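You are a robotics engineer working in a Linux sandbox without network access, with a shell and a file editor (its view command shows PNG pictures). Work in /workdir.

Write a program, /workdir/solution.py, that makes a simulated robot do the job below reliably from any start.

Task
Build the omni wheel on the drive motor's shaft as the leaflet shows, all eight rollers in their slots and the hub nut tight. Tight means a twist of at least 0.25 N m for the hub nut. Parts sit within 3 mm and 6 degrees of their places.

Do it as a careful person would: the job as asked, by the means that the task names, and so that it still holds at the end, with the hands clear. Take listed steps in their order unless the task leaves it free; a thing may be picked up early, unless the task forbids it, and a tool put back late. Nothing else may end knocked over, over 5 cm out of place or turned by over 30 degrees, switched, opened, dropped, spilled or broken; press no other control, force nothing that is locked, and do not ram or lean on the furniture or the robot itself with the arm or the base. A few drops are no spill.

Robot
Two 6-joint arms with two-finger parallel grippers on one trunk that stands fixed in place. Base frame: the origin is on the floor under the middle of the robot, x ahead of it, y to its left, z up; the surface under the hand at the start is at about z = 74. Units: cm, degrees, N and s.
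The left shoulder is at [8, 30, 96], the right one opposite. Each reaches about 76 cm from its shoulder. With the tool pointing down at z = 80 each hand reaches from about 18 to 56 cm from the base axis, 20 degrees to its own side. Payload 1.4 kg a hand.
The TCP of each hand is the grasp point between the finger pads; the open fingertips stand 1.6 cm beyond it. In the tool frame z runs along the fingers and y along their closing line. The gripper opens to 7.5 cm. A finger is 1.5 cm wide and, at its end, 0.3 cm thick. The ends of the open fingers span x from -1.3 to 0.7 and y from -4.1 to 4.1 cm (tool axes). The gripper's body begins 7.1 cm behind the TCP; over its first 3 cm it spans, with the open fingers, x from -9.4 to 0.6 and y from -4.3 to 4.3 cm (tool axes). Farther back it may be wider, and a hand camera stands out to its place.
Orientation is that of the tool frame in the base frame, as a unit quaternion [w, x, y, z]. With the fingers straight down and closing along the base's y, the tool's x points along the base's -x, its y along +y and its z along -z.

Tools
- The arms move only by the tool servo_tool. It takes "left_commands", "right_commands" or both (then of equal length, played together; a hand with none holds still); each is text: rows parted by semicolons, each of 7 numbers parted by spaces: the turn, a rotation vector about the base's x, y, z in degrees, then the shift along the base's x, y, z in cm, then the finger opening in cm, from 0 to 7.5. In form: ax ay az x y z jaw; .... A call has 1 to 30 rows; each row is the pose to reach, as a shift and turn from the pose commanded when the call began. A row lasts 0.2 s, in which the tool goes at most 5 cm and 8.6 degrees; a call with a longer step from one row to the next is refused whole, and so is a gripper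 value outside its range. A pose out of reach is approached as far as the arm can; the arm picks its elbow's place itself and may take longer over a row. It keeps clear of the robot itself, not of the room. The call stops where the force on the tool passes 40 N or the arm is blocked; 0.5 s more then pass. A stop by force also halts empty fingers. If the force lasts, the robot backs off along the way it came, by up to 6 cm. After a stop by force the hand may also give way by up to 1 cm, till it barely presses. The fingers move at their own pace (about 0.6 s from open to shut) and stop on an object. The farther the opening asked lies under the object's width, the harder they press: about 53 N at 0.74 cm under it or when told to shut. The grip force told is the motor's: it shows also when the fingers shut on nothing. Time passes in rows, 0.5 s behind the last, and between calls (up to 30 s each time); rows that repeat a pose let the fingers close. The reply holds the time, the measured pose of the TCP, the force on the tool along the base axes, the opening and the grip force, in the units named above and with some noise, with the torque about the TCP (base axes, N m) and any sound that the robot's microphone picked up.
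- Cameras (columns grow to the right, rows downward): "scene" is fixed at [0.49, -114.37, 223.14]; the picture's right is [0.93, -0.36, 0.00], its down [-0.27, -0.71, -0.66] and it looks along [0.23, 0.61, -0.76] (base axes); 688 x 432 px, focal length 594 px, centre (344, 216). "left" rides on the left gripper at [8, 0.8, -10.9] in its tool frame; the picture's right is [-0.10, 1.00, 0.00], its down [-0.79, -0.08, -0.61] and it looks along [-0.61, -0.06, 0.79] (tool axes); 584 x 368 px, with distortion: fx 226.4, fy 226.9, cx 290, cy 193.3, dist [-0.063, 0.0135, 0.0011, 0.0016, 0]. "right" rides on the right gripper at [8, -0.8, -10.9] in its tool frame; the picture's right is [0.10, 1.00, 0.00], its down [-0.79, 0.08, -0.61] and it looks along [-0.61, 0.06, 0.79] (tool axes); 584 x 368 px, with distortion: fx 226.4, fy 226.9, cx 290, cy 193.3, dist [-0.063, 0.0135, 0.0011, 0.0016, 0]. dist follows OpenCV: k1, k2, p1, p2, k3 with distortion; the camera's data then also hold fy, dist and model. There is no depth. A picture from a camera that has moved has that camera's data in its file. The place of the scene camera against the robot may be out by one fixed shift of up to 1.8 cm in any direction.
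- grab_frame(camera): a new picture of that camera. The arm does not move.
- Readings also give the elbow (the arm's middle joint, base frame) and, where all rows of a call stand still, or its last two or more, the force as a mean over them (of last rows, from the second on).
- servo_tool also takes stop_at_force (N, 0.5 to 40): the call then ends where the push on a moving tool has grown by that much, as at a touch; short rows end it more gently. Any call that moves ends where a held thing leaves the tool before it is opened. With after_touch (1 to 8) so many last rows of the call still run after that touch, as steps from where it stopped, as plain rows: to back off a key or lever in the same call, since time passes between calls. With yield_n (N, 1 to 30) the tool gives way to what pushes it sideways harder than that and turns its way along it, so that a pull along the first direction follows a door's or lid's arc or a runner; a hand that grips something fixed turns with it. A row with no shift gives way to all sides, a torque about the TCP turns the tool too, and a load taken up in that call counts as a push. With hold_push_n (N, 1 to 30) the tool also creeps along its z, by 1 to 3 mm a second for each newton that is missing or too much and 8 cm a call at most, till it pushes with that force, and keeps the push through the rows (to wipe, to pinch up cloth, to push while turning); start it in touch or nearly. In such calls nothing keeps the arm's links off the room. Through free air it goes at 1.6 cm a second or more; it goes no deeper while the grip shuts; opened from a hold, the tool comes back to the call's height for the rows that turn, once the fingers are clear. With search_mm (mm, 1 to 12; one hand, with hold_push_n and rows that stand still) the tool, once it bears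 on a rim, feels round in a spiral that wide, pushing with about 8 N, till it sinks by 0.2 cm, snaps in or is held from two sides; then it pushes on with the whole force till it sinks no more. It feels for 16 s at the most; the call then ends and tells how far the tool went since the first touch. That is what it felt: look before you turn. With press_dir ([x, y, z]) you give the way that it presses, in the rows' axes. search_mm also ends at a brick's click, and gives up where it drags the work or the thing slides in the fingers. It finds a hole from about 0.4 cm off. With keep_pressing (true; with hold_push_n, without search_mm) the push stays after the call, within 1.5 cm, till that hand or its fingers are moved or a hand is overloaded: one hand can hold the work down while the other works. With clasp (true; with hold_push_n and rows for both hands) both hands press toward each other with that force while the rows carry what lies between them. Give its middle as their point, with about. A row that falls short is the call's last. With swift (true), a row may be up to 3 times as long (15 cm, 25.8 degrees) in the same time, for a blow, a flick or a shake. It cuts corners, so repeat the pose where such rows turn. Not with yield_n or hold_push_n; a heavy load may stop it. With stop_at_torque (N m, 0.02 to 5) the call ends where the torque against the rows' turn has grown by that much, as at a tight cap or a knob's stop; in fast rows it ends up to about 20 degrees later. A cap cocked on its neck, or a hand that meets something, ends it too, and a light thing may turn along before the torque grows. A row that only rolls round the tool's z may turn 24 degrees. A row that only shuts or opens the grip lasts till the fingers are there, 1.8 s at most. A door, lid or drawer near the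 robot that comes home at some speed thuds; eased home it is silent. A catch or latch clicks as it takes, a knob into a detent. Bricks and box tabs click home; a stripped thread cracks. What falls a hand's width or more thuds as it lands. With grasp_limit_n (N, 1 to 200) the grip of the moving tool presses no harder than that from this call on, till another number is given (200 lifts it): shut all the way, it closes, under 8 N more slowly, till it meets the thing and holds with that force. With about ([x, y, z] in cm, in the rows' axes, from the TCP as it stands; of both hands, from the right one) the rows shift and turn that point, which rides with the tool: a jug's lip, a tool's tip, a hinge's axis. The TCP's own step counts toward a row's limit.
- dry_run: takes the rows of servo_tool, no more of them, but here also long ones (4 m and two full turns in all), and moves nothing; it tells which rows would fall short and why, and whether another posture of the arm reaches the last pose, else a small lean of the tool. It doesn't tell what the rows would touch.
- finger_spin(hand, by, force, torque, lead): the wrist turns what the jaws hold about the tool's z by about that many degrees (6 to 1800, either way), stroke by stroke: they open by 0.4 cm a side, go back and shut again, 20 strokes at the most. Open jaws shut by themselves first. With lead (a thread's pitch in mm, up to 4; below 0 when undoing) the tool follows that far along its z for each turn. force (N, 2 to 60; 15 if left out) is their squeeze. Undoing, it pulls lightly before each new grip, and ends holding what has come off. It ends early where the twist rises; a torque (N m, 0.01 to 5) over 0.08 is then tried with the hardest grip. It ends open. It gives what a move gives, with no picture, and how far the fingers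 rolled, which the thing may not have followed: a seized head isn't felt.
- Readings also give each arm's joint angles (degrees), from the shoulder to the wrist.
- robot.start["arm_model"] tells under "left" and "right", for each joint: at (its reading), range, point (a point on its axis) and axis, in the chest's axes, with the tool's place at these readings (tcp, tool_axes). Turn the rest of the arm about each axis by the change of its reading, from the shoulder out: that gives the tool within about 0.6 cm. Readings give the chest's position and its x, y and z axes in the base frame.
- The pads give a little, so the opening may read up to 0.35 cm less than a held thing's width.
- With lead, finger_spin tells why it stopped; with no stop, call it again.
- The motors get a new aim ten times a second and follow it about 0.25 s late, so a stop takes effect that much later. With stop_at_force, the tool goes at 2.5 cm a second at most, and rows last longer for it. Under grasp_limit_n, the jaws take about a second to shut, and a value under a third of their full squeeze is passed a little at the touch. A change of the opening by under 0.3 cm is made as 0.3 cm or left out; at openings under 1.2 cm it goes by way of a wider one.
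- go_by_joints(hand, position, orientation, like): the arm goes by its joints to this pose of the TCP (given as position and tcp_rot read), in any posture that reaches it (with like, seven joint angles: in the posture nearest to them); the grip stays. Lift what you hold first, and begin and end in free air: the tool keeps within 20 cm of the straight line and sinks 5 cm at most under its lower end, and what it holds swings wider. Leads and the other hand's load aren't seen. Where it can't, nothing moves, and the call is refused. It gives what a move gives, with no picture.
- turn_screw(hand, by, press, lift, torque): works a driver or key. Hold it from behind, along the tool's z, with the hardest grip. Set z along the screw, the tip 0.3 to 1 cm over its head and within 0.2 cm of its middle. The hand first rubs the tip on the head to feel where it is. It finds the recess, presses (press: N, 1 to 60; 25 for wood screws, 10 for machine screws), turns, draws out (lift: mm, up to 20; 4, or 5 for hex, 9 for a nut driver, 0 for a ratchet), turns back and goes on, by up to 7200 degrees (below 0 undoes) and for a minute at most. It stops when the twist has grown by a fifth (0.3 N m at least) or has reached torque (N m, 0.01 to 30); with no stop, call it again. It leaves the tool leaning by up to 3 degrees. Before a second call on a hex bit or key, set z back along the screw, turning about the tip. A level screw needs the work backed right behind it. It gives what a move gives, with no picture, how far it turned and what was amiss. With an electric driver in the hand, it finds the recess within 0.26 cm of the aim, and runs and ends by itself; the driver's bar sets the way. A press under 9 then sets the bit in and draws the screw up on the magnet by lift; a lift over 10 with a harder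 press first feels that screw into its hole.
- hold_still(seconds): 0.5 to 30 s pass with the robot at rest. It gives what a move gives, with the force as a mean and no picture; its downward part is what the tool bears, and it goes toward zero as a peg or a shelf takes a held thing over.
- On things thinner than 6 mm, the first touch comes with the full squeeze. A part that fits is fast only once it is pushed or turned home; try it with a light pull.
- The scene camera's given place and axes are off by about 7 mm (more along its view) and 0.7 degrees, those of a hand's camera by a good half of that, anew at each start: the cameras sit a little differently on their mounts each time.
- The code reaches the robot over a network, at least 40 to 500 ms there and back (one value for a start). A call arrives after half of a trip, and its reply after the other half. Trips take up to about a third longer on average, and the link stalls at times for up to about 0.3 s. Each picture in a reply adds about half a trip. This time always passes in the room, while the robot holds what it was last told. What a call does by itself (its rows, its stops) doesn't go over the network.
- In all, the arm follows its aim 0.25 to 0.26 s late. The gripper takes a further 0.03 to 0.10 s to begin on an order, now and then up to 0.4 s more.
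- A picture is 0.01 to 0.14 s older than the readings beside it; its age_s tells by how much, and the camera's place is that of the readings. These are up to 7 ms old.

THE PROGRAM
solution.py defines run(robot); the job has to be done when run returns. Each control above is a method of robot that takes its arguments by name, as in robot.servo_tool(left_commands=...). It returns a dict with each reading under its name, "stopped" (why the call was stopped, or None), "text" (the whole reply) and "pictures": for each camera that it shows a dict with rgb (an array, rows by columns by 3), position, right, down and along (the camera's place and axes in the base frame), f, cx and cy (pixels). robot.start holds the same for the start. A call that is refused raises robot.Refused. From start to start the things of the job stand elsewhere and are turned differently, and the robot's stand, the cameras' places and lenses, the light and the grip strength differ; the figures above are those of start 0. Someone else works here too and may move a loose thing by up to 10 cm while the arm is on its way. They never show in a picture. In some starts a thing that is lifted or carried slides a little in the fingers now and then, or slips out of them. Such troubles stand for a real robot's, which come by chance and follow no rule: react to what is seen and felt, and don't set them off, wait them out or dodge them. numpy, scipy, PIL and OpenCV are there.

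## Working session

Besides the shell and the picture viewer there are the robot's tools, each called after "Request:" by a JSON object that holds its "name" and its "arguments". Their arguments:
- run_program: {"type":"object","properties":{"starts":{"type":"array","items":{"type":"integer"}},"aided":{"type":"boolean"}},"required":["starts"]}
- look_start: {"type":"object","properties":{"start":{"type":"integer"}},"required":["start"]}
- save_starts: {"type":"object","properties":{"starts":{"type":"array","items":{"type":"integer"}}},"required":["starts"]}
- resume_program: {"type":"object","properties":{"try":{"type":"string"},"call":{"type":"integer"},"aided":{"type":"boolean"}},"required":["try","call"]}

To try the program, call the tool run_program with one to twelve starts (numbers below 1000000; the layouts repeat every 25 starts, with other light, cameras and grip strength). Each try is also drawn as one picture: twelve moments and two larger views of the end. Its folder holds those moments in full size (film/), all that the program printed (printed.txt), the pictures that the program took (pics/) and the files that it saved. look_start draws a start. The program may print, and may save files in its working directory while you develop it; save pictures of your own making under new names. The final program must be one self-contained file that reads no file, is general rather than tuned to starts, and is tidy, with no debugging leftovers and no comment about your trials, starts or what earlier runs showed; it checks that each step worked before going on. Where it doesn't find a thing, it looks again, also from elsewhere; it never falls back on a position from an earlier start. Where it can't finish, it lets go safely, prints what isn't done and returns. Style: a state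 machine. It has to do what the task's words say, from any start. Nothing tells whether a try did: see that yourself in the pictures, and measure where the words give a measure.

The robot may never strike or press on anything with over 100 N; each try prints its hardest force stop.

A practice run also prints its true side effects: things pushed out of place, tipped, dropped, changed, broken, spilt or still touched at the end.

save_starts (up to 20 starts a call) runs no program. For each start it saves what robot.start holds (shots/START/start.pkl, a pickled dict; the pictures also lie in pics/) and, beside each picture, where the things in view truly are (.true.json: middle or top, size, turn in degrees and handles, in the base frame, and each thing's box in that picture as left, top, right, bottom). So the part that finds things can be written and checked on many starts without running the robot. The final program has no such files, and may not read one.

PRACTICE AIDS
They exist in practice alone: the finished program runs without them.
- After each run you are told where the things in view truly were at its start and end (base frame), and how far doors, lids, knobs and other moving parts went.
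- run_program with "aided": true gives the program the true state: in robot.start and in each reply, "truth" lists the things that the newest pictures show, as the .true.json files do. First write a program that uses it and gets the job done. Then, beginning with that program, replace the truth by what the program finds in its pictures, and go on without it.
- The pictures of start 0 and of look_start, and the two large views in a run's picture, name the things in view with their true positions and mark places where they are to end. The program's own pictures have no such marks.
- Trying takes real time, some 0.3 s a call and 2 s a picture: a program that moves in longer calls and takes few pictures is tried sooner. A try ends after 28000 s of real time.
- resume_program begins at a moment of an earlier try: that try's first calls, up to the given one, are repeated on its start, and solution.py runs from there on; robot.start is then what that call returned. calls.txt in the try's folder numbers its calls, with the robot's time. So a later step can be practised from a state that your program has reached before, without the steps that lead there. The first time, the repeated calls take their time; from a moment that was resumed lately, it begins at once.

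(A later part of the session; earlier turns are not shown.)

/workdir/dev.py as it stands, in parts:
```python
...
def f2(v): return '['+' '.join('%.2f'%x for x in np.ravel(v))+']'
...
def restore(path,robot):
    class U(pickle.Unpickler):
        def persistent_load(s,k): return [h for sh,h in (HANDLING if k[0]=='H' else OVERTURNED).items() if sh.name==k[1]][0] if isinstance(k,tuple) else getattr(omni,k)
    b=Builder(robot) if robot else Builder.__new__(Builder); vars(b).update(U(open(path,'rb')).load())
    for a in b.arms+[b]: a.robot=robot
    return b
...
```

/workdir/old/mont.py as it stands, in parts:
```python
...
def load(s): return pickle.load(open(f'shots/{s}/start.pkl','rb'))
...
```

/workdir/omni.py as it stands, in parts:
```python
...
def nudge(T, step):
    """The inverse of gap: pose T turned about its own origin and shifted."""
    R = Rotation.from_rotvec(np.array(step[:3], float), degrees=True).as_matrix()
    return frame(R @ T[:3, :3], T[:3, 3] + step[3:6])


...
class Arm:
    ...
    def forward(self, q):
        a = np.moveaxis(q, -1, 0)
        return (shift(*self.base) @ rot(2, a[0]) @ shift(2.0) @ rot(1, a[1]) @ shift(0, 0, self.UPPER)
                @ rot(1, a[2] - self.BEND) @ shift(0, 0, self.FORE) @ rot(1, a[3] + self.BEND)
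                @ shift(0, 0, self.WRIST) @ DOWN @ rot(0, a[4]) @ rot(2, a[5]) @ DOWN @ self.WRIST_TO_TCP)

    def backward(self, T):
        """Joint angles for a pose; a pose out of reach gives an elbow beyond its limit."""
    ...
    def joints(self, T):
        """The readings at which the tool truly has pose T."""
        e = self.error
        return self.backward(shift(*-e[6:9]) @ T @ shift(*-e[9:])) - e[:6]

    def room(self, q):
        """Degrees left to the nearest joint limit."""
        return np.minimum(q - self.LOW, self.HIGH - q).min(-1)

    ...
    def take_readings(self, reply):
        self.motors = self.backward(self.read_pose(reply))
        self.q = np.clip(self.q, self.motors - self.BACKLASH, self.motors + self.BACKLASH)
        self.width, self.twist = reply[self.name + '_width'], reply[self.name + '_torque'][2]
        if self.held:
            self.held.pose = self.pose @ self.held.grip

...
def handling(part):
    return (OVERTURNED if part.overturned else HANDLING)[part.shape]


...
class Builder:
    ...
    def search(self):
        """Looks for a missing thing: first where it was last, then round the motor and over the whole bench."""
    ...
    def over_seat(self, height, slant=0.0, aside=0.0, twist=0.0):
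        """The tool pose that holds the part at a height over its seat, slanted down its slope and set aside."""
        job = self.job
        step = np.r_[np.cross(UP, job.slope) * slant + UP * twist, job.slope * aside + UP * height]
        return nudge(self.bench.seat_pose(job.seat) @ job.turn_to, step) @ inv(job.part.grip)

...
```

```bash
cd /workdir && grep -n "SETBACK\|^[A-Z]\| job\|!!" runs/045_start121/dev.txt | cut -c1-150 | sed -n 1,80p; awk '/@2[5-9][0-9]/{p=1} p' runs/045_start121/dev.txt | head -90 | cut -c1-170
```

```text
1:SURVEY @0 t=0
10:CHOOSE @40 t=73
11: job left slotted half [35.26 9.31 74.00] -> half cost 0.1 lean 20 roll 0
12:FETCH @40 t=73
23:CARRY @49 t=94
43:SEAT @69 t=122
173:** SETBACK 139 the slotted half does not go into its seat
174:RECOVER @139 t=266
177:PUT_DOWN @141 t=270
180:    !! stopped 144 stopped in row 3 (left hand): the force on the tool changed by as much as was asked; the commanded pose now lies on the row's l
186:CHOOSE @148 t=284
187: job right slotted half [31.20 0.96 74.24] -> half cost 0.3 lean 25 roll 0
188:FETCH @148 t=284
200:CARRY @160 t=308
218:SEAT @174 t=327
241:RELEASE @194 t=354
248:CHOOSE @198 t=360
249: job right roller [60.23 -40.40 76.13] -> roller 8 cost 1.0 lean 25 roll 9
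250:FETCH @198 t=360
263:CARRY @207 t=384
268:SEAT @209 t=388
286:RELEASE @220 t=407
293:CHOOSE @224 t=412
294: job left roller [48.09 36.49 76.13] -> roller 1 cost 2.8 lean 25 roll 0
295:FETCH @224 t=412
306:    !! stopped 231 stopped in row 1 (left hand): the force on the tool passed its limit at 40 N (the readings are from after the stop); the comman
308:** SETBACK 231 the fingers missed the roller
309:RECOVER @231 t=435
313:CHOOSE @234 t=441
314: job right roller [47.10 -36.17 75.82] -> roller 1 cost 4.6 lean 25 roll 0
315:FETCH @234 t=441
329:CARRY @248 t=471
334:SEAT @250 t=477
388:** SETBACK 284 the right arm cannot reach there
389:RECOVER @284 t=533
392:PUT_DOWN @286 t=535
395:    !! stopped 291 stopped in row 25 (right hand): the force on the tool changed by as much as was asked; the commanded pose now lies on the row's
401:CHOOSE @295 t=554
402:SEARCH @295 t=554
407:CHOOSE @299 t=561
408: job right roller [65.39 -10.25 75.25] -> roller 6 cost 9.8 lean 0 roll 27
409:FETCH @299 t=561
420:CARRY @315 t=590
425:SEAT @318 t=600
454:RELEASE @346 t=639
461:CHOOSE @350 t=644
462: job left roller [47.85 36.89 75.85] -> roller 1 cost 5.0 lean 25 roll 0
463:FETCH @350 t=644
477:CARRY @359 t=667
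478:** SETBACK 359 the roller cannot be seated as it is held
479:RECOVER @359 t=667
482:PUT_DOWN @361 t=672
484:** SETBACK 362 there is no place to put the roller
485:RECOVER @362 t=672
488:PUT_DOWN @364 t=678
490:** SETBACK 365 there is no place to put the roller
491:RECOVER @365 t=678
494:PUT_DOWN @367 t=683
496:** SETBACK 368 there is no place to put the roller
497:RECOVER @368 t=683
500:PUT_DOWN @370 t=689
502:** SETBACK 371 there is no place to put the roller
503:Traceback (most recent call last):
520:RuntimeError: repeats
522:STATS half:7/1/1 roller:4/4/2 cover:0/0/0 nut:0/0/0
SEAT @250 t=477
   glide 251 off[-0.57 -0.29 2.08] rot[0.04 -6.78 -0.05] f[-1.2, -0.1, -1.0] w2.42 tw-0.01
   fit 252 roller q0.96 n27 e21 b-0.21 [0.12 -0.09 0.24 -0.00 0.00 0.00] 
   fit 252 slotted half q0.83 n307 e250 b0.06 [-0.32 0.01 1.07 -0.47 0.08 -0.09] 
   => seen off[-0.79 -0.75 2.17] rot[-0.13 -7.22 -0.87] f[-1.2, -0.1, -1.0] w2.42 tw-0.01
   glide 253 off[0.01 -0.70 2.58] rot[-0.84 -7.60 -0.11] f[-0.1, 0.7, 0.2] w2.42 tw-0.02
   trim 253 off[0.01 -0.70 2.58] rot[-0.84 -7.60 -0.11] f[-0.1, 0.7, 0.2] w2.42 tw-0.02
   fit 254 roller q0.96 n27 e22 b-0.14 [-0.09 0.09 -0.29 0.00 0.00 -0.00] 
   fit 254 slotted half q0.84 n343 e268 b0.05 [0.26 -0.13 -0.08 0.08 -0.03 0.03] 
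   => seen off[0.06 -0.63 2.54] rot[-0.63 -7.25 -0.33] f[-0.1, 0.7, 0.2] w2.42 tw-0.02
   glide 255 off[0.10 -0.72 2.47] rot[-1.12 -7.46 -0.31] f[2.0, 1.2, -0.2] w2.42 tw0.00
   trim 255 off[0.10 -0.72 2.47] rot[-1.12 -7.46 -0.31] f[2.0, 1.2, -0.2] w2.42 tw0.00
   fit 256 roller q0.93 n27 e20 b-0.12 [0.10 0.02 -0.05 0.01 0.02 -0.01] 
   fit 256 slotted half q0.83 n339 e263 b0.03 [0.08 0.01 0.02 -0.07 -0.02 -0.01] 
   => seen off[0.14 -0.80 2.47] rot[-1.11 -7.47 -0.38] f[2.0, 1.2, -0.2] w2.42 tw0.00
   glide 257 off[0.07 -0.62 2.04] rot[-0.96 -7.29 -0.40] f[3.4, 1.4, 0.0] w2.42 tw0.01
   trim 260 off[0.35 0.11 1.81] rot[0.33 -6.66 0.06] f[-0.5, 0.2, -1.4] w2.42 tw0.02
   dip 261 off[0.39 -0.08 1.10] rot[0.44 -6.49 -0.00] f[-4.3, -3.4, 5.0] w2.42 tw0.01
   bear 262 off[-0.29 -0.88 0.35] rot[-1.05 -3.15 1.03] f[-3.1, 0.0, 1.5] w2.42 tw-0.07
   ENTER True
   bear 263 off[-0.16 -1.03 -0.24] rot[-1.09 -0.08 0.38] f[-1.2, -1.1, 1.6] w2.42 tw0.00
   fit 264 roller q0.96 n23 e17 b-0.11 [-0.06 -0.03 0.05 -0.01 0.01 -0.01] 
   fit 264 slotted half q0.86 n224 e195 b-0.00 [-0.14 1.52 -0.57 0.10 -0.04 -0.01] 
   => seen off[-0.04 -0.90 -0.06] rot[-2.62 -0.15 1.02] f[-1.2, -1.1, 1.6] w2.42 tw0.00
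   PRESS False
   relax 265 off[0.09 -1.27 0.52] rot[-2.98 -0.17 1.25] f[-3.1, -1.6, -0.6] w2.42 tw-0.01
   glide 266 off[0.50 -1.98 2.84] rot[-3.96 -0.59 1.41] f[2.8, 1.3, -0.7] w2.42 tw-0.01
   glide 267 off[0.01 -1.30 4.41] rot[-4.09 -8.62 0.55] f[-3.9, -1.7, -0.2] w2.42 tw0.03
   fit 268 roller q0.76 n29 e14 b-0.26 [0.58 -0.14 0.46 0.01 0.07 -0.00] 
   fit 268 slotted half q0.10 n363 e-210 b-0.19 [-0.30 -1.59 1.25 -0.68 -0.30 0.04] x5
   => seen off[0.08 -1.31 4.41] rot[-4.19 -9.20 1.01] f[-3.9, -1.7, -0.2] w2.42 tw0.03
   glide 269 off[0.20 -0.44 1.51] rot[-0.19 -7.08 0.59] f[-3.2, -1.6, -0.1] w2.42 tw0.02
   trim 270 off[0.44 -0.81 2.59] rot[-0.78 -7.35 0.67] f[-2.6, -1.9, -0.7] w2.42 tw0.00
   fit 271 roller q0.96 n27 e21 b-0.09 [-0.71 0.06 -0.38 -0.00 -0.06 -0.00] 
   fit 271 slotted half q0.82 n343 e266 b0.06 [0.17 -1.72 0.11 0.11 0.14 0.01] 
   => seen off[0.24 -0.80 2.38] rot[0.97 -6.49 0.05] f[-2.6, -1.9, -0.7] w2.42 tw0.00
   glide 272 off[0.08 -0.48 1.58] rot[-0.14 -7.06 0.08] f[3.2, 1.9, -0.7] w2.42 tw0.00
   trim 276 off[0.33 -0.14 2.31] rot[0.11 -6.75 0.30] f[-0.3, -0.9, -1.2] w2.42 tw0.01
   fit 277 roller q0.93 n27 e20 b-0.15 [0.20 -0.10 0.26 0.00 0.03 -0.00] 
   fit 277 slotted half q0.83 n338 e261 b0.06 [-0.01 -0.01 0.33 -0.01 -0.00 0.05] 
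   => seen off[0.33 -0.15 2.26] rot[0.01 -6.96 0.23] f[-0.3, -0.9, -1.2] w2.42 tw0.01
   dip 278 off[0.34 -0.01 1.07] rot[0.92 -6.42 0.23] f[-5.2, -3.2, 3.8] w2.42 tw0.04
   bear 279 off[-0.32 -0.57 0.44] rot[-0.82 -2.99 1.00] f[-4.0, -0.3, 0.9] w2.42 tw0.01
   ENTER True
   bear 280 off[-0.15 -0.61 0.29] rot[-0.59 0.04 0.12] f[-3.8, -2.4, 3.3] w2.42 tw0.01
   fit 281 roller q0.87 n24 e15 b-0.20 [-0.06 -0.04 0.11 0.01 0.01 -0.01] 
   fit 281 slotted half q0.87 n255 e207 b0.04 [-0.12 2.03 0.01 -0.12 -0.10 -0.07] 
   => seen off[-0.04 -0.70 0.59] rot[-2.66 0.00 0.24] f[-3.8, -2.4, 3.3] w2.42 tw0.01
   bear 282 off[0.29 -0.82 0.58] rot[-1.58 -0.17 3.32] f[-1.9, -1.3, 3.0] w2.42 tw-0.06
   fit 283 roller q0.96 n27 e19 b-0.17 [-0.01 0.02 -0.12 -0.01 -0.04 0.02] 
   fit 283 slotted half q0.82 n249 e193 b-0.00 [-1.09 0.00 0.24 0.01 0.25 0.05] 
   => seen off[-0.05 -0.80 0.55] rot[-1.62 -1.26 2.96] f[-1.9, -1.3, 3.0] w2.42 tw-0.06
   PRESS False
   relax 284 off[0.14 -1.27 1.01] rot[-1.94 -1.47 3.27] f[0.8, 0.3, -0.3] w2.42 tw-0.06
** SETBACK 284 the right arm cannot reach there
RECOVER @284 t=533
   relax 285 off[0.36 -1.72 1.59] rot[-2.81 -1.82 3.38] f[0.2, 1.0, 0.8] w2.42 tw-0.06
   glide 286 off[0.28 -1.58 0.83] rot[-2.16 -1.52 3.37] f[0.4, -0.2, -1.2] w2.42 tw-0.01
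PUT_DOWN @286 t=535
   fit 287 roller q0.86 n29 e17 b-0.17 [-0.14 -0.01 -0.07 0.01 0.00 -0.00] 
   sweep 288 off[0.72 -2.41 2.78] rot[-5.01 -2.73 3.33] f[-1.1, 0.0, 1.5] w2.42 tw-0.02
    !! stopped 291 stopped in row 25 (right hand): the force on the tool changed by as much as was asked; the commanded pose now lies on the row's line, as far along as t
   bear 291 off[-0.52 -1.08 0.11] rot[-16.74 -3.09 -13.95] f[1.3, 0.4, -0.7] w2.42 tw-0.03
   relax 292 f[3.9, 1.2, -1.4] w2.42 tw-0.02
   let_go 293 f[2.7, 0.7, 1.4] w3.63 tw0.00
   glide 294 f[2.9, 1.9, -0.4] w3.63 tw0.04
   fit 295 roller q0.71 n6 e2 b-0.02 [-0.03 0.01 -1.19 0.14 0.67 0.06] x6
CHOOSE @295 t=554
SEARCH @295 t=554
   sweep 296 f[-2.3, -1.3, -1.5] w3.63 tw0.03
   fit 297 roller q0.93 n32 e17 b-0.08 [2.55 0.35 27.82 8.27 -9.96 0.07] x6
   sweep 298 f[0.3, 0.1, 1.1] w3.63 tw-0.02
   fit 299 roller q0.91 n41 e20 b-0.03 [-2.50 -0.64 -1.90 -0.32 -0.08 -0.10] 
CHOOSE @299 t=561
 job right roller [65.39 -10.25 75.25] -> roller 6 cost 9.8 lean 0 roll 27
FETCH @299 t=561
   sweep 300 f[0.4, -0.7, 0.3] w3.63 tw0.00
   fit 301 roller q0.92 n32 e22 b-0.04 [-0.02 -0.01 -1.08 -0.04 0.10 0.06] 
   glide 302 f[-3.0, -1.7, 0.1] w3.63 tw0.02
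   fit 303 roller q0.95 n36 e22 b-0.09 [0.09 0.01 0.22 0.07 0.02 -0.05] 
   trim 305 f[0.4, -0.5, 1.3] w3.63 tw0.04
   glide 306 f[-3.8, -0.9, 0.9] w3.63 tw-0.03
   trim 312 f[-13.4, -5.1, 22.9] w3.63 tw-0.10
   shut 313 f[-7.6, -2.7, 14.7] w2.42 tw-0.06
   glide 314 f[0.9, 0.7, -0.8] w2.42 tw-0.01
   fit 315 roller q0.82 n31 e13 b-0.65 [-0.43 -0.11 0.79 0.34 0.10 -0.40] 
CARRY @315 t=590
   sweep 317 off[-0.87 -0.41 2.62] rot[-1.11 0.47 -0.64] f[0.6, 1.0, 0.9] w2.42 tw-0.01
   fit 318 roller q0.85 n31 e13 b-0.43 [0.43 0.74 0.45 -0.16 0.01 -0.15] 
   fit 318 slotted half q0.77 n371 e238 b0.02 [1.06 -0.69 -2.99 -0.06 -0.19 0.05] 
```

```bash
cd /workdir/tmp && cat > t21.py <<'EOF'
from replay import *
import glob,re
rows=[]
for r in sorted(glob.glob('/workdir/runs/04[35]_*'))+sorted(glob.glob('/workdir/runs/035_*')):
    txt=open(r+'/dev.txt').read()
    for m in re.finditer(r'SEAT @(\d+)',txt):
        n=int(m[1]); e=re.search(r'(RELEASE|RECOVER) @(\d+)',txt[m.end():])
        if not e: continue
        seg=txt[m.end():m.end()+e.start()]
        b=restore(r+'/s%04d_seat.pkl'%n,None); j=b.job; a=j.arm
        q=a.joints(b.over_seat(0)); qh=a.joints(b.over_seat(j.handling.hover)); qg=a.joints(j.grasp)
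        rows.append((r[-12:],n,a.name,j.seat,q[2],qh[2],a.room(q),seg.count('ENTER'),int(e[2])-n,e[1],q))
pickle.dump(rows,open('seatrows.pkl','wb'))
R=[x for x in rows if 'roller' in x[3]]
for lo,hi in ((0,36),(36,42),(42,50),(50,60),(60,80),(80,110),(110,170)):
    s=[x for x in R if lo<=min(x[4],x[5])<hi]
    if s: print(lo,hi,len(s),'attempts %.2f calls %.1f fails %d'%(np.mean([x[7] for x in s]),np.mean([x[8] for x in s]),sum(x[9]=='RECOVER' for x in s)))
for x in rows:
    if min(x[4],x[5])<45 or x[7]>1: print(x[:4],'%.0f %.0f room %.0f'%x[4:7],x[7:10],f2(x[10]))
EOF
python t21.py
```

```text
0 36 19 attempts 1.32 calls 16.7 fails 0
36 42 35 attempts 1.03 calls 12.5 fails 1
42 50 59 attempts 1.05 calls 13.1 fails 0
50 60 53 attempts 1.11 calls 13.0 fails 2
60 80 46 attempts 1.11 calls 12.4 fails 0
80 110 34 attempts 1.09 calls 11.7 fails 0
110 170 7 attempts 1.00 calls 12.0 fails 0
('043_start100', 91, 'right', 'roller 1') 45 40 room 18 (1, 13, 'RELEASE') [26.67 61.21 45.08 56.87 11.57 58.32]
('043_start100', 300, 'right', 'roller 8') 47 41 room 20 (1, 11, 'RELEASE') [20.30 60.10 46.68 59.35 13.74 17.35]
('043_start101', 133, 'right', 'roller 8') 41 36 room 14 (1, 22, 'RELEASE') [39.05 64.97 40.60 45.71 15.29 -3.07]
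('043_start101', 232, 'right', 'roller 6') 44 39 room 17 (1, 11, 'RELEASE') [48.31 60.96 44.33 66.58 17.80 84.13]
('043_start101', 333, 'right', 'nut') 51 45 room 24 (1, 9, 'RELEASE') [51.07 55.76 51.17 39.06 -10.33 -20.54]
('043_start102', 75, 'right', 'roller 7') 49 45 room 22 (1, 8, 'RELEASE') [46.14 58.60 49.35 53.36 -12.77 -48.29]
('043_start102', 115, 'right', 'roller 5') 47 43 room 20 (1, 11, 'RELEASE') [54.25 60.44 46.96 51.72 6.17 32.55]
('043_start102', 143, 'left', 'roller 1') 63 59 room 22 (2, 17, 'RELEASE') [-17.39 51.35 63.01 63.80 -15.26 -70.69]
('043_start102', 407, 'right', 'roller 6') 48 44 room 19 (1, 9, 'RELEASE') [49.48 59.08 48.22 64.98 -12.20 -95.95]
('043_start102', 515, 'right', 'roller 8') 44 40 room 17 (1, 11, 'RELEASE') [43.80 62.98 44.21 42.52 -1.23 -1.04]
('043_start103', 79, 'left', 'roller 1') 42 36 room 15 (1, 13, 'RELEASE') [-17.61 62.33 42.21 66.45 -23.53 -66.98]
('043_start103', 107, 'right', 'roller 8') 46 43 room 19 (1, 11, 'RELEASE') [30.44 64.20 46.29 37.50 23.09 2.76]
('043_start103', 132, 'right', 'roller 6') 41 35 room 14 (1, 13, 'RELEASE') [44.37 62.95 41.19 69.78 -20.19 -88.26]
('043_start103', 160, 'right', 'roller 5') 43 38 room 16 (1, 16, 'RELEASE') [45.30 62.08 43.20 57.38 13.28 43.77]
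('043_start103', 193, 'right', 'roller 7') 48 43 room 21 (1, 8, 'RELEASE') [37.92 60.23 47.84 51.21 -8.63 -35.69]
('043_start104', 82, 'right', 'roller 8') 45 41 room 18 (1, 10, 'RELEASE') [36.82 64.80 45.30 31.54 10.62 1.42]
('043_start104', 109, 'right', 'roller 6') 42 35 room 15 (2, 20, 'RELEASE') [45.90 63.47 41.93 61.71 -15.49 -91.41]
('043_start104', 150, 'right', 'roller 7') 48 43 room 21 (1, 10, 'RELEASE') [40.20 61.61 47.56 44.64 -6.57 -41.00]
('043_start104', 203, 'left', 'roller 1') 48 43 room 21 (2, 26, 'RELEASE') [-18.54 59.83 48.06 64.63 -6.39 -72.64]
('043_start105', 87, 'left', 'roller 8') 49 44 room 21 (1, 9, 'RELEASE') [-27.97 59.60 48.79 65.02 29.54 68.21]
('043_start105', 115, 'left', 'roller 1') 42 36 room 15 (1, 17, 'RELEASE') [-17.92 62.61 42.50 69.32 -9.40 -72.83]
('043_start105', 153, 'left', 'roller 2') 47 43 room 18 (1, 11, 'RELEASE') [-7.46 60.64 47.44 67.94 -21.93 -35.50]
('043_start105', 212, 'right', 'roller 6') 43 36 room 16 (1, 8, 'RELEASE') [45.53 63.23 42.86 60.99 -14.75 -88.41]
('043_start105', 235, 'right', 'roller 5') 49 44 room 22 (1, 8, 'RELEASE') [47.02 61.27 48.67 44.02 15.75 43.59]
('043_start106', 182, 'right', 'roller 8') 39 33 room 12 (1, 13, 'RELEASE') [44.03 64.53 39.20 43.45 3.47 -1.55]
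('043_start106', 211, 'right', 'roller 5') 47 42 room 20 (1, 10, 'RELEASE') [55.65 59.22 46.99 49.50 7.85 31.20]
('043_start106', 237, 'right', 'roller 6') 46 40 room 15 (1, 12, 'RELEASE') [52.86 59.57 45.86 65.74 -16.75 -100.40]
('043_start106', 266, 'right', 'roller 7') 48 43 room 21 (1, 11, 'RELEASE') [46.18 58.99 48.16 52.39 -6.66 -49.14]
('043_start107', 91, 'left', 'roller 1') 34 23 room 7 (1, 13, 'RELEASE') [-26.28 67.13 33.79 65.40 -12.25 -65.66]
('043_start107', 205, 'right', 'roller 8') 46 41 room 19 (1, 14, 'RELEASE') [27.77 62.09 45.79 48.05 17.03 8.79]
('043_start107', 235, 'right', 'roller 5') 46 41 room 19 (1, 12, 'RELEASE') [40.98 60.21 46.06 65.51 13.52 45.91]
('043_start107', 322, 'left', 'cover') 53 41 room 26 (1, 8, 'RELEASE') [-29.23 54.40 53.40 59.40 -6.20 -19.61]
('043_start107', 348, 'right', 'nut') 60 54 room 33 (3, 38, 'RELEASE') [38.31 50.91 59.56 40.83 -2.45 -9.33]
('043_start108', 57, 'left', 'half') 73 64 room 39 (2, 43, 'RELEASE') [-24.80 43.89 73.11 47.34 5.77 26.23]
('043_start108', 114, 'left', 'roller 1') 44 38 room 17 (1, 20, 'RELEASE') [-22.75 61.72 43.83 63.78 -8.70 -63.99]
('043_start108', 183, 'right', 'roller 7') 46 41 room 19 (1, 9, 'RELEASE') [39.10 60.73 45.96 53.27 -10.79 -34.85]
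('043_start108', 240, 'right', 'roller 5') 59 56 room 32 (2, 19, 'RELEASE') [47.10 54.18 59.49 42.79 8.93 45.72]
('043_start109', 63, 'left', 'half') 52 39 room 25 (6, 107, 'RELEASE') [-40.66 56.32 52.11 48.54 15.34 36.23]
('043_start109', 311, 'right', 'roller 1') 48 44 room 21 (1, 15, 'RELEASE') [27.32 59.34 48.31 54.36 11.79 63.60]
('043_start111', 80, 'left', 'roller 8') 40 33 room 13 (1, 14, 'RELEASE') [-30.86 63.67 39.64 60.17 8.32 77.80]
('043_start111', 109, 'left', 'roller 1') 40 33 room 13 (1, 8, 'RELEASE') [-30.09 63.62 39.94 58.81 -5.19 -59.39]
('043_start111', 161, 'left', 'roller 2') 57 53 room 30 (2, 30, 'RELEASE') [-23.03 54.28 56.91 50.61 -9.08 -20.68]
('043_start111', 416, 'right', 'nut') 42 31 room 15 (1, 14, 'RELEASE') [38.13 59.64 42.11 54.55 -4.80 -7.37]
('043_start113', 82, 'left', 'roller 1') 49 44 room 22 (1, 16, 'RELEASE') [-30.69 60.17 48.99 47.93 -11.49 -58.80]
('043_start113', 193, 'right', 'roller 8') 57 53 room 30 (2, 34, 'RELEASE') [27.13 55.88 56.62 45.32 6.52 16.32]
('043_start113', 295, 'right', 'roller 7') 73 71 room 44 (2, 16, 'RELEASE') [25.32 46.93 73.44 41.60 3.67 -28.06]
('043_start113', 327, 'right', 'cover') 52 40 room 25 (1, 8, 'RELEASE') [34.12 55.30 51.98 54.19 4.18 11.56]
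('045_start110', 64, 'left', 'half') 71 61 room 38 (6, 78, 'RECOVER') [-25.12 45.32 70.61 47.58 6.51 23.16]
('045_start110', 183, 'right', 'half') 51 39 room 24 (1, 14, 'RELEASE') [49.32 58.61 50.72 40.63 -29.96 -44.18]
('045_start110', 305, 'right', 'roller 6') 48 44 room 21 (1, 11, 'RELEASE') [43.39 58.97 48.46 63.93 -15.36 -89.20]
('045_start112', 92, 'left', 'roller 1') 46 41 room 19 (1, 6, 'RELEASE') [-22.91 60.98 46.09 61.64 -10.33 -67.87]
('045_start112', 147, 'right', 'roller 5') 49 43 room 22 (1, 6, 'RELEASE') [44.23 58.90 49.03 53.17 17.83 43.40]
('045_start112', 195, 'right', 'roller 6') 48 42 room 21 (1, 10, 'RELEASE') [42.33 59.00 48.21 65.09 -12.88 -87.78]
('045_start114', 56, 'left', 'half') 49 33 room 22 (6, 70, 'RECOVER') [-35.07 57.01 49.41 56.24 10.23 33.59]
('045_start114', 161, 'right', 'half') 58 46 room 31 (6, 76, 'RECOVER') [37.62 53.05 57.51 48.26 -17.62 -32.44]
('045_start114', 317, 'right', 'half') 54 42 room 27 (4, 43, 'RECOVER') [29.96 54.72 54.15 57.73 20.43 59.63]
('045_start114', 424, 'right', 'half') 58 47 room 31 (6, 69, 'RECOVER') [37.32 53.04 57.73 47.69 -17.40 -32.78]
('045_start114', 594, 'left', 'half') 55 41 room 28 (6, 74, 'RECOVER') [-36.18 54.32 54.60 52.72 12.22 34.60]
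('045_start114', 728, 'left', 'roller 1') 40 33 room 13 (5, 61, 'RELEASE') [-30.50 64.39 40.04 54.97 -12.26 -58.05]
('045_start114', 1033, 'right', 'cover') 51 38 room 24 (1, 12, 'RELEASE') [35.14 55.49 50.93 53.93 0.77 11.59]
('045_start114', 1065, 'right', 'nut') 50 42 room 23 (1, 11, 'RELEASE') [37.02 54.38 50.43 57.03 -14.57 -32.60]
('045_start115', 94, 'left', 'roller 1') 42 35 room 15 (2, 36, 'RELEASE') [-24.70 63.42 41.63 48.21 -14.57 -64.75]
('045_start115', 147, 'right', 'roller 8') 49 45 room 22 (1, 19, 'RELEASE') [27.21 61.74 48.71 31.68 16.37 12.32]
('045_start115', 216, 'right', 'roller 5') 65 61 room 38 (2, 18, 'RELEASE') [39.49 51.15 64.78 38.20 12.99 48.87]
('045_start115', 250, 'right', 'roller 6') 50 45 room 23 (1, 10, 'RELEASE') [35.89 57.83 50.12 58.22 -14.23 -78.59]
('045_start115', 283, 'left', 'roller 2') 50 45 room 23 (1, 10, 'RELEASE') [-18.07 58.92 49.95 44.81 -17.05 -20.20]
('045_start115', 376, 'left', 'cover') 50 35 room 23 (1, 13, 'RELEASE') [-26.86 56.01 49.91 50.15 -7.67 -13.88]
('045_start115', 404, 'right', 'nut') 49 40 room 22 (1, 13, 'RELEASE') [40.74 56.81 48.77 40.73 -21.08 -35.75]
('045_start116', 113, 'left', 'roller 8') 43 36 room 16 (1, 15, 'RELEASE') [-23.30 61.50 42.69 68.51 15.13 72.56]
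('045_start116', 144, 'left', 'roller 1') 47 41 room 20 (1, 12, 'RELEASE') [-16.17 59.53 46.67 66.14 -14.55 -69.41]
('045_start116', 172, 'left', 'roller 2') 62 58 room 31 (2, 18, 'RELEASE') [-9.12 52.24 62.07 54.90 -16.98 -28.18]
('045_start116', 244, 'right', 'roller 6') 51 47 room 24 (2, 28, 'RELEASE') [44.90 58.78 50.61 54.03 16.73 89.55]
('045_start116', 288, 'right', 'roller 5') 47 43 room 20 (1, 12, 'RELEASE') [50.03 61.09 47.14 44.73 8.88 39.79]
('045_start117', 57, 'left', 'half') 55 42 room 27 (1, 20, 'RELEASE') [-30.87 54.04 54.84 58.81 9.94 28.76]
('045_start117', 95, 'left', 'roller 1') 39 31 room 12 (1, 12, 'RELEASE') [-26.47 65.14 38.52 61.53 -12.25 -64.01]
('045_start117', 262, 'right', 'roller 6') 71 68 room 33 (2, 23, 'RELEASE') [39.90 47.44 70.73 50.67 -17.03 -81.83]
('045_start117', 339, 'right', 'cover') 49 37 room 22 (1, 10, 'RELEASE') [38.90 57.04 48.96 47.58 1.70 8.04]
('045_start118', 89, 'left', 'roller 1') 45 40 room 18 (1, 10, 'RELEASE') [-23.90 62.38 45.16 57.02 -18.93 -62.89]
('045_start118', 119, 'left', 'roller 2') 44 38 room 17 (1, 11, 'RELEASE') [-19.31 62.49 44.10 60.82 -16.00 -18.07]
('045_start118', 189, 'right', 'roller 7') 47 41 room 20 (1, 10, 'RELEASE') [31.54 60.50 46.55 60.33 -2.46 -32.70]
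('045_start118', 216, 'right', 'roller 6') 59 55 room 23 (2, 21, 'RELEASE') [37.47 53.66 58.83 63.03 -13.46 -83.32]
('045_start119', 58, 'left', 'half') 55 42 room 28 (1, 6, 'RELEASE') [-29.71 53.69 55.14 58.32 6.15 26.41]
('045_start119', 105, 'left', 'roller 1') 47 41 room 20 (1, 9, 'RELEASE') [-25.30 60.71 46.69 55.70 -15.01 -64.14]
('045_start119', 183, 'right', 'roller 8') 41 35 room 14 (1, 11, 'RELEASE') [30.57 63.79 40.99 51.24 11.27 14.35]
('045_start119', 294, 'left', 'cover') 53 41 room 26 (1, 14, 'RELEASE') [-29.90 54.37 53.24 59.78 6.10 26.64]
('045_start119', 323, 'right', 'nut') 50 41 room 23 (1, 14, 'RELEASE') [39.91 55.02 49.63 48.94 -4.76 -8.30]
('045_start120', 139, 'left', 'roller 2') 85 82 room 42 (4, 53, 'RELEASE') [-12.17 39.42 84.69 43.83 -13.30 -32.91]
('045_start120', 307, 'right', 'roller 6') 46 40 room 14 (1, 20, 'RELEASE') [52.28 59.25 45.64 66.62 -14.27 -101.30]
('045_start120', 349, 'right', 'cover') 49 36 room 22 (1, 10, 'RELEASE') [50.88 56.57 49.45 37.84 -1.61 -8.76]
('045_start120', 375, 'right', 'nut') 50 41 room 23 (1, 10, 'RELEASE') [49.46 55.28 49.59 39.23 6.55 4.56]
('045_start121', 69, 'left', 'half') 50 33 room 23 (6, 70, 'RECOVER') [-35.83 56.52 49.63 54.24 10.51 34.72]
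('045_start121', 174, 'right', 'half') 54 40 room 27 (1, 20, 'RELEASE') [35.25 55.75 53.64 53.89 -12.69 -31.88]
('045_start121', 209, 'right', 'roller 8') 49 44 room 22 (1, 11, 'RELEASE') [24.69 60.21 49.20 51.26 12.37 18.57]
('045_start121', 250, 'right', 'roller 1') 44 38 room 17 (2, 34, 'RECOVER') [28.44 63.00 44.21 51.30 16.74 62.44]
('045_start122', 58, 'left', 'half') 54 41 room 27 (1, 25, 'RELEASE') [-34.40 56.87 54.02 42.12 18.62 28.24]
('045_start122', 102, 'right', 'roller 1') 39 34 room 12 (1, 13, 'RELEASE') [27.56 65.73 39.46 43.76 16.27 60.20]
('045_start122', 130, 'left', 'roller 2') 43 38 room 16 (1, 11, 'RELEASE') [-21.84 65.12 43.16 43.26 -16.88 -19.79]
('045_start122', 155, 'left', 'roller 3') 48 43 room 21 (1, 14, 'RELEASE') [-24.23 60.35 48.49 53.27 1.69 24.76]
('045_start122', 191, 'right', 'roller 8') 36 29 room 9 (1, 11, 'RELEASE') [21.22 66.90 35.87 49.98 19.98 14.62]
('045_start122', 306, 'left', 'roller 5') 48 42 room 21 (1, 10, 'RELEASE') [-34.19 59.62 48.12 62.36 -10.85 -56.65]
('045_start122', 337, 'right', 'cover') 47 33 room 20 (1, 9, 'RELEASE') [30.76 58.39 46.66 47.12 7.42 10.18]
('045_start122', 361, 'right', 'nut') 41 30 room 14 (1, 18, 'RELEASE') [31.69 59.73 41.12 52.08 0.39 -4.98]
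('045_start127', 58, 'left', 'half') 93 85 room 46 (6, 66, 'RECOVER') [-20.89 32.62 92.56 39.99 4.70 20.72]
('045_start127', 154, 'right', 'half') 53 42 room 26 (1, 9, 'RELEASE') [43.84 57.93 52.54 38.82 26.40 36.22]
('045_start127', 181, 'right', 'roller 7') 40 34 room 13 (1, 13, 'RELEASE') [46.80 63.25 40.28 59.95 -15.29 -47.63]
('045_start127', 240, 'right', 'roller 6') 45 39 room 18 (1, 16, 'RELEASE') [47.36 61.23 44.64 66.46 20.05 84.50]
('045_start127', 276, 'right', 'roller 5') 49 45 room 22 (1, 19, 'RELEASE') [54.09 58.94 49.31 50.76 7.02 35.24]
('045_start127', 319, 'left', 'roller 1') 53 48 room 13 (2, 26, 'RELEASE') [-18.34 57.12 52.88 72.72 -14.01 -73.26]
('045_start127', 518, 'right', 'nut') 49 41 room 22 (1, 11, 'RELEASE') [52.54 57.24 48.56 41.53 -14.95 -20.37]
('/035_start12', 96, 'left', 'roller 1') 46 41 room 19 (1, 6, 'RELEASE') [-22.75 60.82 46.19 61.67 -10.69 -68.01]
('/035_start14', 67, 'left', 'half') 53 39 room 26 (1, 8, 'RELEASE') [-35.81 54.99 52.96 54.88 11.31 35.00]
('/035_start14', 91, 'left', 'roller 1') 42 35 room 15 (1, 9, 'RELEASE') [-28.95 63.87 41.73 53.43 -18.80 -58.38]
('/035_start14', 117, 'left', 'roller 3') 72 69 room 42 (2, 18, 'RELEASE') [-27.07 46.84 71.93 44.21 1.83 30.75]
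('/035_start14', 150, 'left', 'roller 2') 45 40 room 18 (1, 6, 'RELEASE') [-24.29 61.76 45.34 55.33 -16.54 -15.53]
('/035_start14', 305, 'right', 'cover') 53 42 room 26 (1, 9, 'RELEASE') [34.91 54.53 52.97 52.22 1.49 11.35]
('/035_start14', 330, 'right', 'nut') 47 38 room 20 (4, 35, 'RELEASE') [36.59 56.04 47.23 59.47 -13.14 -32.01]
('/035_start15', 63, 'left', 'half') 52 39 room 25 (2, 26, 'RELEASE') [-28.80 54.96 52.30 49.57 7.63 27.95]
('/035_start15', 104, 'left', 'roller 1') 41 36 room 14 (1, 12, 'RELEASE') [-26.54 63.70 41.21 47.98 -7.31 -63.25]
('/035_start15', 150, 'left', 'roller 8') 46 42 room 19 (1, 11, 'RELEASE') [-29.99 61.53 46.10 45.08 14.63 77.93]
('/035_start15', 205, 'left', 'roller 3') 66 63 room 39 (2, 22, 'RELEASE') [-18.48 50.07 66.03 41.92 -5.95 20.53]
('/035_start15', 266, 'right', 'roller 7') 48 42 room 21 (1, 13, 'RELEASE') [31.61 59.33 47.95 47.73 -6.99 -31.77]
('/035_start15', 321, 'right', 'roller 6') 49 42 room 22 (1, 22, 'RELEASE') [36.49 58.61 48.67 60.25 -15.51 -82.84]
('/035_start15', 361, 'left', 'cover') 45 30 room 18 (1, 29, 'RELEASE') [-27.27 58.44 45.28 53.03 -8.22 -17.55]
('/035_start19', 74, 'left', 'half') 56 43 room 28 (1, 8, 'RELEASE') [-29.86 53.46 55.64 58.08 6.58 26.42]
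('/035_start19', 123, 'left', 'roller 1') 46 41 room 19 (1, 17, 'RELEASE') [-25.42 61.34 45.76 56.42 -14.64 -64.40]
('/035_start19', 212, 'right', 'roller 8') 58 55 room 31 (2, 22, 'RELEASE') [30.35 55.76 58.13 36.57 11.70 12.27]
('/035_start19', 344, 'left', 'cover') 55 43 room 27 (1, 11, 'RELEASE') [-29.94 53.66 54.51 58.72 5.87 26.06]
('/035_start19', 370, 'right', 'nut') 53 45 room 26 (2, 25, 'RELEASE') [39.79 53.31 52.93 46.74 -4.18 -6.96]
('/035_start20', 270, 'right', 'roller 6') 46 41 room 13 (1, 10, 'RELEASE') [52.53 59.10 46.33 65.79 -15.02 -101.96]
('/035_start20', 307, 'right', 'cover') 45 32 room 18 (1, 16, 'RELEASE') [50.75 58.94 45.31 39.69 -1.12 -9.26]
('/035_start20', 353, 'right', 'nut') 44 35 room 17 (2, 27, 'RELEASE') [49.37 58.14 44.12 42.38 7.14 5.42]
('/035_start21', 71, 'right', 'half') 53 39 room 26 (1, 16, 'RELEASE') [35.43 55.85 52.99 54.39 -13.45 -31.46]
('/035_start21', 102, 'left', 'roller 1') 47 42 room 20 (1, 10, 'RELEASE') [-33.51 60.90 46.55 48.29 -5.59 -55.29]
('/035_start21', 345, 'right', 'nut') 48 39 room 21 (5, 42, 'RELEASE') [34.66 55.96 48.48 59.03 -12.20 -31.42]
('/035_start22', 68, 'left', 'half') 54 42 room 27 (1, 11, 'RELEASE') [-34.51 57.30 53.55 42.36 18.65 28.73]
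('/035_start22', 96, 'right', 'roller 1') 40 35 room 13 (1, 10, 'RELEASE') [27.14 65.28 40.42 43.11 17.74 60.40]
('/035_start22', 125, 'left', 'roller 2') 42 37 room 15 (1, 13, 'RELEASE') [-21.78 65.71 41.89 44.69 -17.18 -21.04]
('/035_start22', 155, 'left', 'roller 3') 41 34 room 14 (1, 13, 'RELEASE') [-24.17 64.08 40.95 58.04 1.35 24.18]
('/035_start22', 338, 'left', 'cover') 54 44 room 27 (1, 15, 'RELEASE') [-34.56 56.50 53.88 42.20 18.31 27.50]
('/035_start22', 368, 'right', 'nut') 53 45 room 26 (6, 90, 'RELEASE') [34.16 53.94 52.65 44.54 -14.13 -32.88]
('/035_start24', 64, 'left', 'half') 58 48 room 31 (2, 29, 'RELEASE') [-42.15 54.77 57.81 43.03 22.33 39.42]
('/035_start24', 109, 'left', 'roller 2') 49 45 room 22 (1, 11, 'RELEASE') [-29.41 61.32 48.83 44.24 -12.10 -11.07]
('/035_start24', 158, 'left', 'roller 4') 60 56 room 24 (2, 18, 'RELEASE') [-37.64 53.59 59.96 62.31 15.01 87.75]
('/035_start24', 224, 'right', 'roller 1') 44 39 room 17 (1, 16, 'RELEASE') [28.11 61.90 44.04 57.66 7.87 59.54]
('/035_start24', 302, 'right', 'roller 8') 44 38 room 17 (1, 8, 'RELEASE') [21.37 61.94 43.72 61.33 11.83 19.81]
```

```bash
cd /workdir/tmp && tail -1 ../runs/045_start121/dev.txt; cat > t22.py <<'EOF'
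from replay import *
run,snap,upto=sys.argv[1],sys.argv[2],int(sys.argv[3])
C=pickle.load(open('/workdir/runs/%s/calls.pkl'%run,'rb'))
b=restore('/workdir/runs/%s/%s.pkl'%(run,snap),None); a=b.job.arm
print('sag',f2(a.sag),'friction',f2(a.friction))
T=a.forward(a.aim)
for n in range(int(snap[1:5])+1,upto+1):
    name,kw,o=C[n]
    if name!='servo_tool' or a.name+'_commands' not in kw: continue
    row=np.array(kw[a.name+'_commands'].split(';')[-1].split(),float)
    T=nudge(T,row); a.take_readings(o)
    print(n,'aim-q',f2(a.backward(T)-a.motors),'q',f2(a.motors),[l for l in o['text'].split('\n') if 'reach' in l or 'short' in l])
    if o['stopped']: T=a.forward(a.motors)
EOF
python t22.py 045_start121 s0250_seat 291 | cut -c1-330
```

```text
friction ['[0.59 2.49 1.04 1.44 1.35 0.85]', '[0.71 1.58 0.92 1.10 0.78 0.90]'] sag ['[0.14 0.78 0.23 1.00 -0.50 0.04]', '[0.16 -0.63 0.58 -0.92 0.00 -0.21]']
sag [-0.11 -0.82 0.65 -0.54 -0.06 -0.25] friction [0.49 1.54 0.66 0.87 0.76 0.76]
251 aim-q [0.46 -2.61 2.26 -3.12 0.31 -1.80] q [25.69 57.40 51.98 45.74 23.40 61.79] []
253 aim-q [0.85 -3.24 4.11 -3.19 -1.19 -1.48] q [26.74 57.30 51.57 45.41 23.20 61.88] []
255 aim-q [0.82 -3.26 3.70 -2.63 -1.12 -1.47] q [26.74 56.96 52.60 44.19 23.13 61.87] []
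257 aim-q [0.91 -3.48 3.11 -2.16 -1.01 -1.40] q [26.79 56.76 53.87 43.34 23.02 61.80] []
258 aim-q [1.13 -3.65 2.53 -1.19 -1.04 -1.49] q [26.87 56.93 53.54 45.16 23.05 61.89] []
259 aim-q [0.90 -3.59 2.53 -2.44 -1.00 -1.46] q [27.34 56.87 53.60 45.22 23.00 61.86] []
260 aim-q [0.67 -3.67 2.79 -2.98 -1.07 -1.47] q [27.22 56.95 53.44 45.20 23.08 61.87] []
261 aim-q [0.72 0.55 3.55 -2.51 -0.88 -1.56] q [27.16 58.15 52.68 44.72 22.89 61.96] []
262 aim-q [0.99 -0.32 3.46 0.55 -1.89 -1.57] q [27.23 60.64 49.06 47.14 20.06 64.75] []
263 aim-q [1.19 -0.27 3.87 1.20 -1.14 -2.38] q [28.33 63.72 43.77 50.63 16.86 64.23] []
265 aim-q [0.40 -2.22 4.52 -3.06 -0.25 -0.83] q [27.93 64.93 40.21 52.74 17.05 64.81] []
266 aim-q [0.37 -5.86 8.34 -3.60 -0.15 -1.01] q [27.96 68.56 28.18 60.12 16.96 64.98] []
267 aim-q [0.56 -0.71 1.78 -0.53 0.34 -2.20] q [25.69 56.10 51.06 45.01 24.05 62.36] []
269 aim-q [0.96 -1.22 2.95 -1.47 -1.18 -2.04] q [26.67 60.45 47.42 48.85 23.30 61.76] []
270 aim-q [1.10 -1.86 3.51 -1.81 -1.16 -2.04] q [26.71 61.10 43.98 50.99 23.28 61.76] []
272 aim-q [1.17 -4.27 4.07 -3.09 -1.24 -1.98] q [26.69 57.94 52.34 44.27 23.30 61.71] []
273 aim-q [1.19 -4.14 2.43 -0.92 -1.15 -1.95] q [26.92 57.82 51.70 45.09 23.21 61.68] []
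274 aim-q [1.10 -3.65 1.58 -0.74 -0.97 -2.01] q [27.13 57.33 51.82 46.18 23.03 61.74] []
275 aim-q [1.10 -3.58 1.80 -1.99 -0.99 -1.89] q [27.14 57.26 51.94 45.98 23.06 61.62] []
276 aim-q [1.14 -3.80 2.53 -2.69 -1.17 -1.95] q [27.10 57.48 51.41 46.21 23.24 61.68] []
278 aim-q [0.99 0.56 3.22 -2.88 -0.87 -1.92] q [27.24 59.03 50.72 46.41 22.94 61.65] []
279 aim-q [0.96 0.39 2.38 0.45 -1.97 -1.45] q [27.47 60.35 49.15 47.40 19.71 64.17] []
280 aim-q [1.21 0.57 3.60 0.03 -1.23 -2.33] q [28.52 63.33 42.96 52.01 16.52 63.29] []
282 aim-q [0.80 -0.10 5.65 0.97 0.86 -1.61] q [27.90 67.69 34.06 58.22 18.77 66.43] []
284 aim-q [0.63 -4.50 8.86 -5.18 -0.62 -1.08] q [27.80 71.17 26.23 62.29 18.98 66.78] []
285 aim-q [0.54 -5.23 10.54 -5.51 -0.28 -0.86] q [27.79 75.37 16.75 66.68 18.86 66.92] []
286 aim-q [0.52 -17.55 24.02 -9.91 -0.21 -0.84] q [27.81 74.93 19.15 65.20 18.79 66.91] ["right hand out of reach, approached as far as the arm can: row 1 (row 1: the arm can't take that pose from this posture; short by 1.2 cm and 1.0 degrees)"]
288 aim-q [24.09 -44.86 103.57 -56.96 -25.11 -53.68] q [27.80 73.51 18.79 63.83 18.89 66.91] ["right hand out of reach, approached as far as the arm can: row 1 (row 1: the arm can't take that pose from this posture; short by 3.4 cm and 1.0 degrees)"]
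289 aim-q [4.66 -11.43 23.60 -14.32 -5.07 -10.18] q [27.79 76.14 13.76 66.97 18.87 66.96] ["right hand out of reach, approached as far as the arm can: row 1 (row 1: the arm can't take that pose from this posture; short by 4.3 cm and 4.0 degrees)"]
290 aim-q [7.52 -3.10 5.42 -1.44 -2.15 -13.99] q [30.37 58.65 55.28 40.15 10.28 58.68] []
291 aim-q [11.51 -4.00 8.34 8.01 -0.42 -19.24] q [31.80 50.38 75.71 16.74 2.88 51.84] []
```

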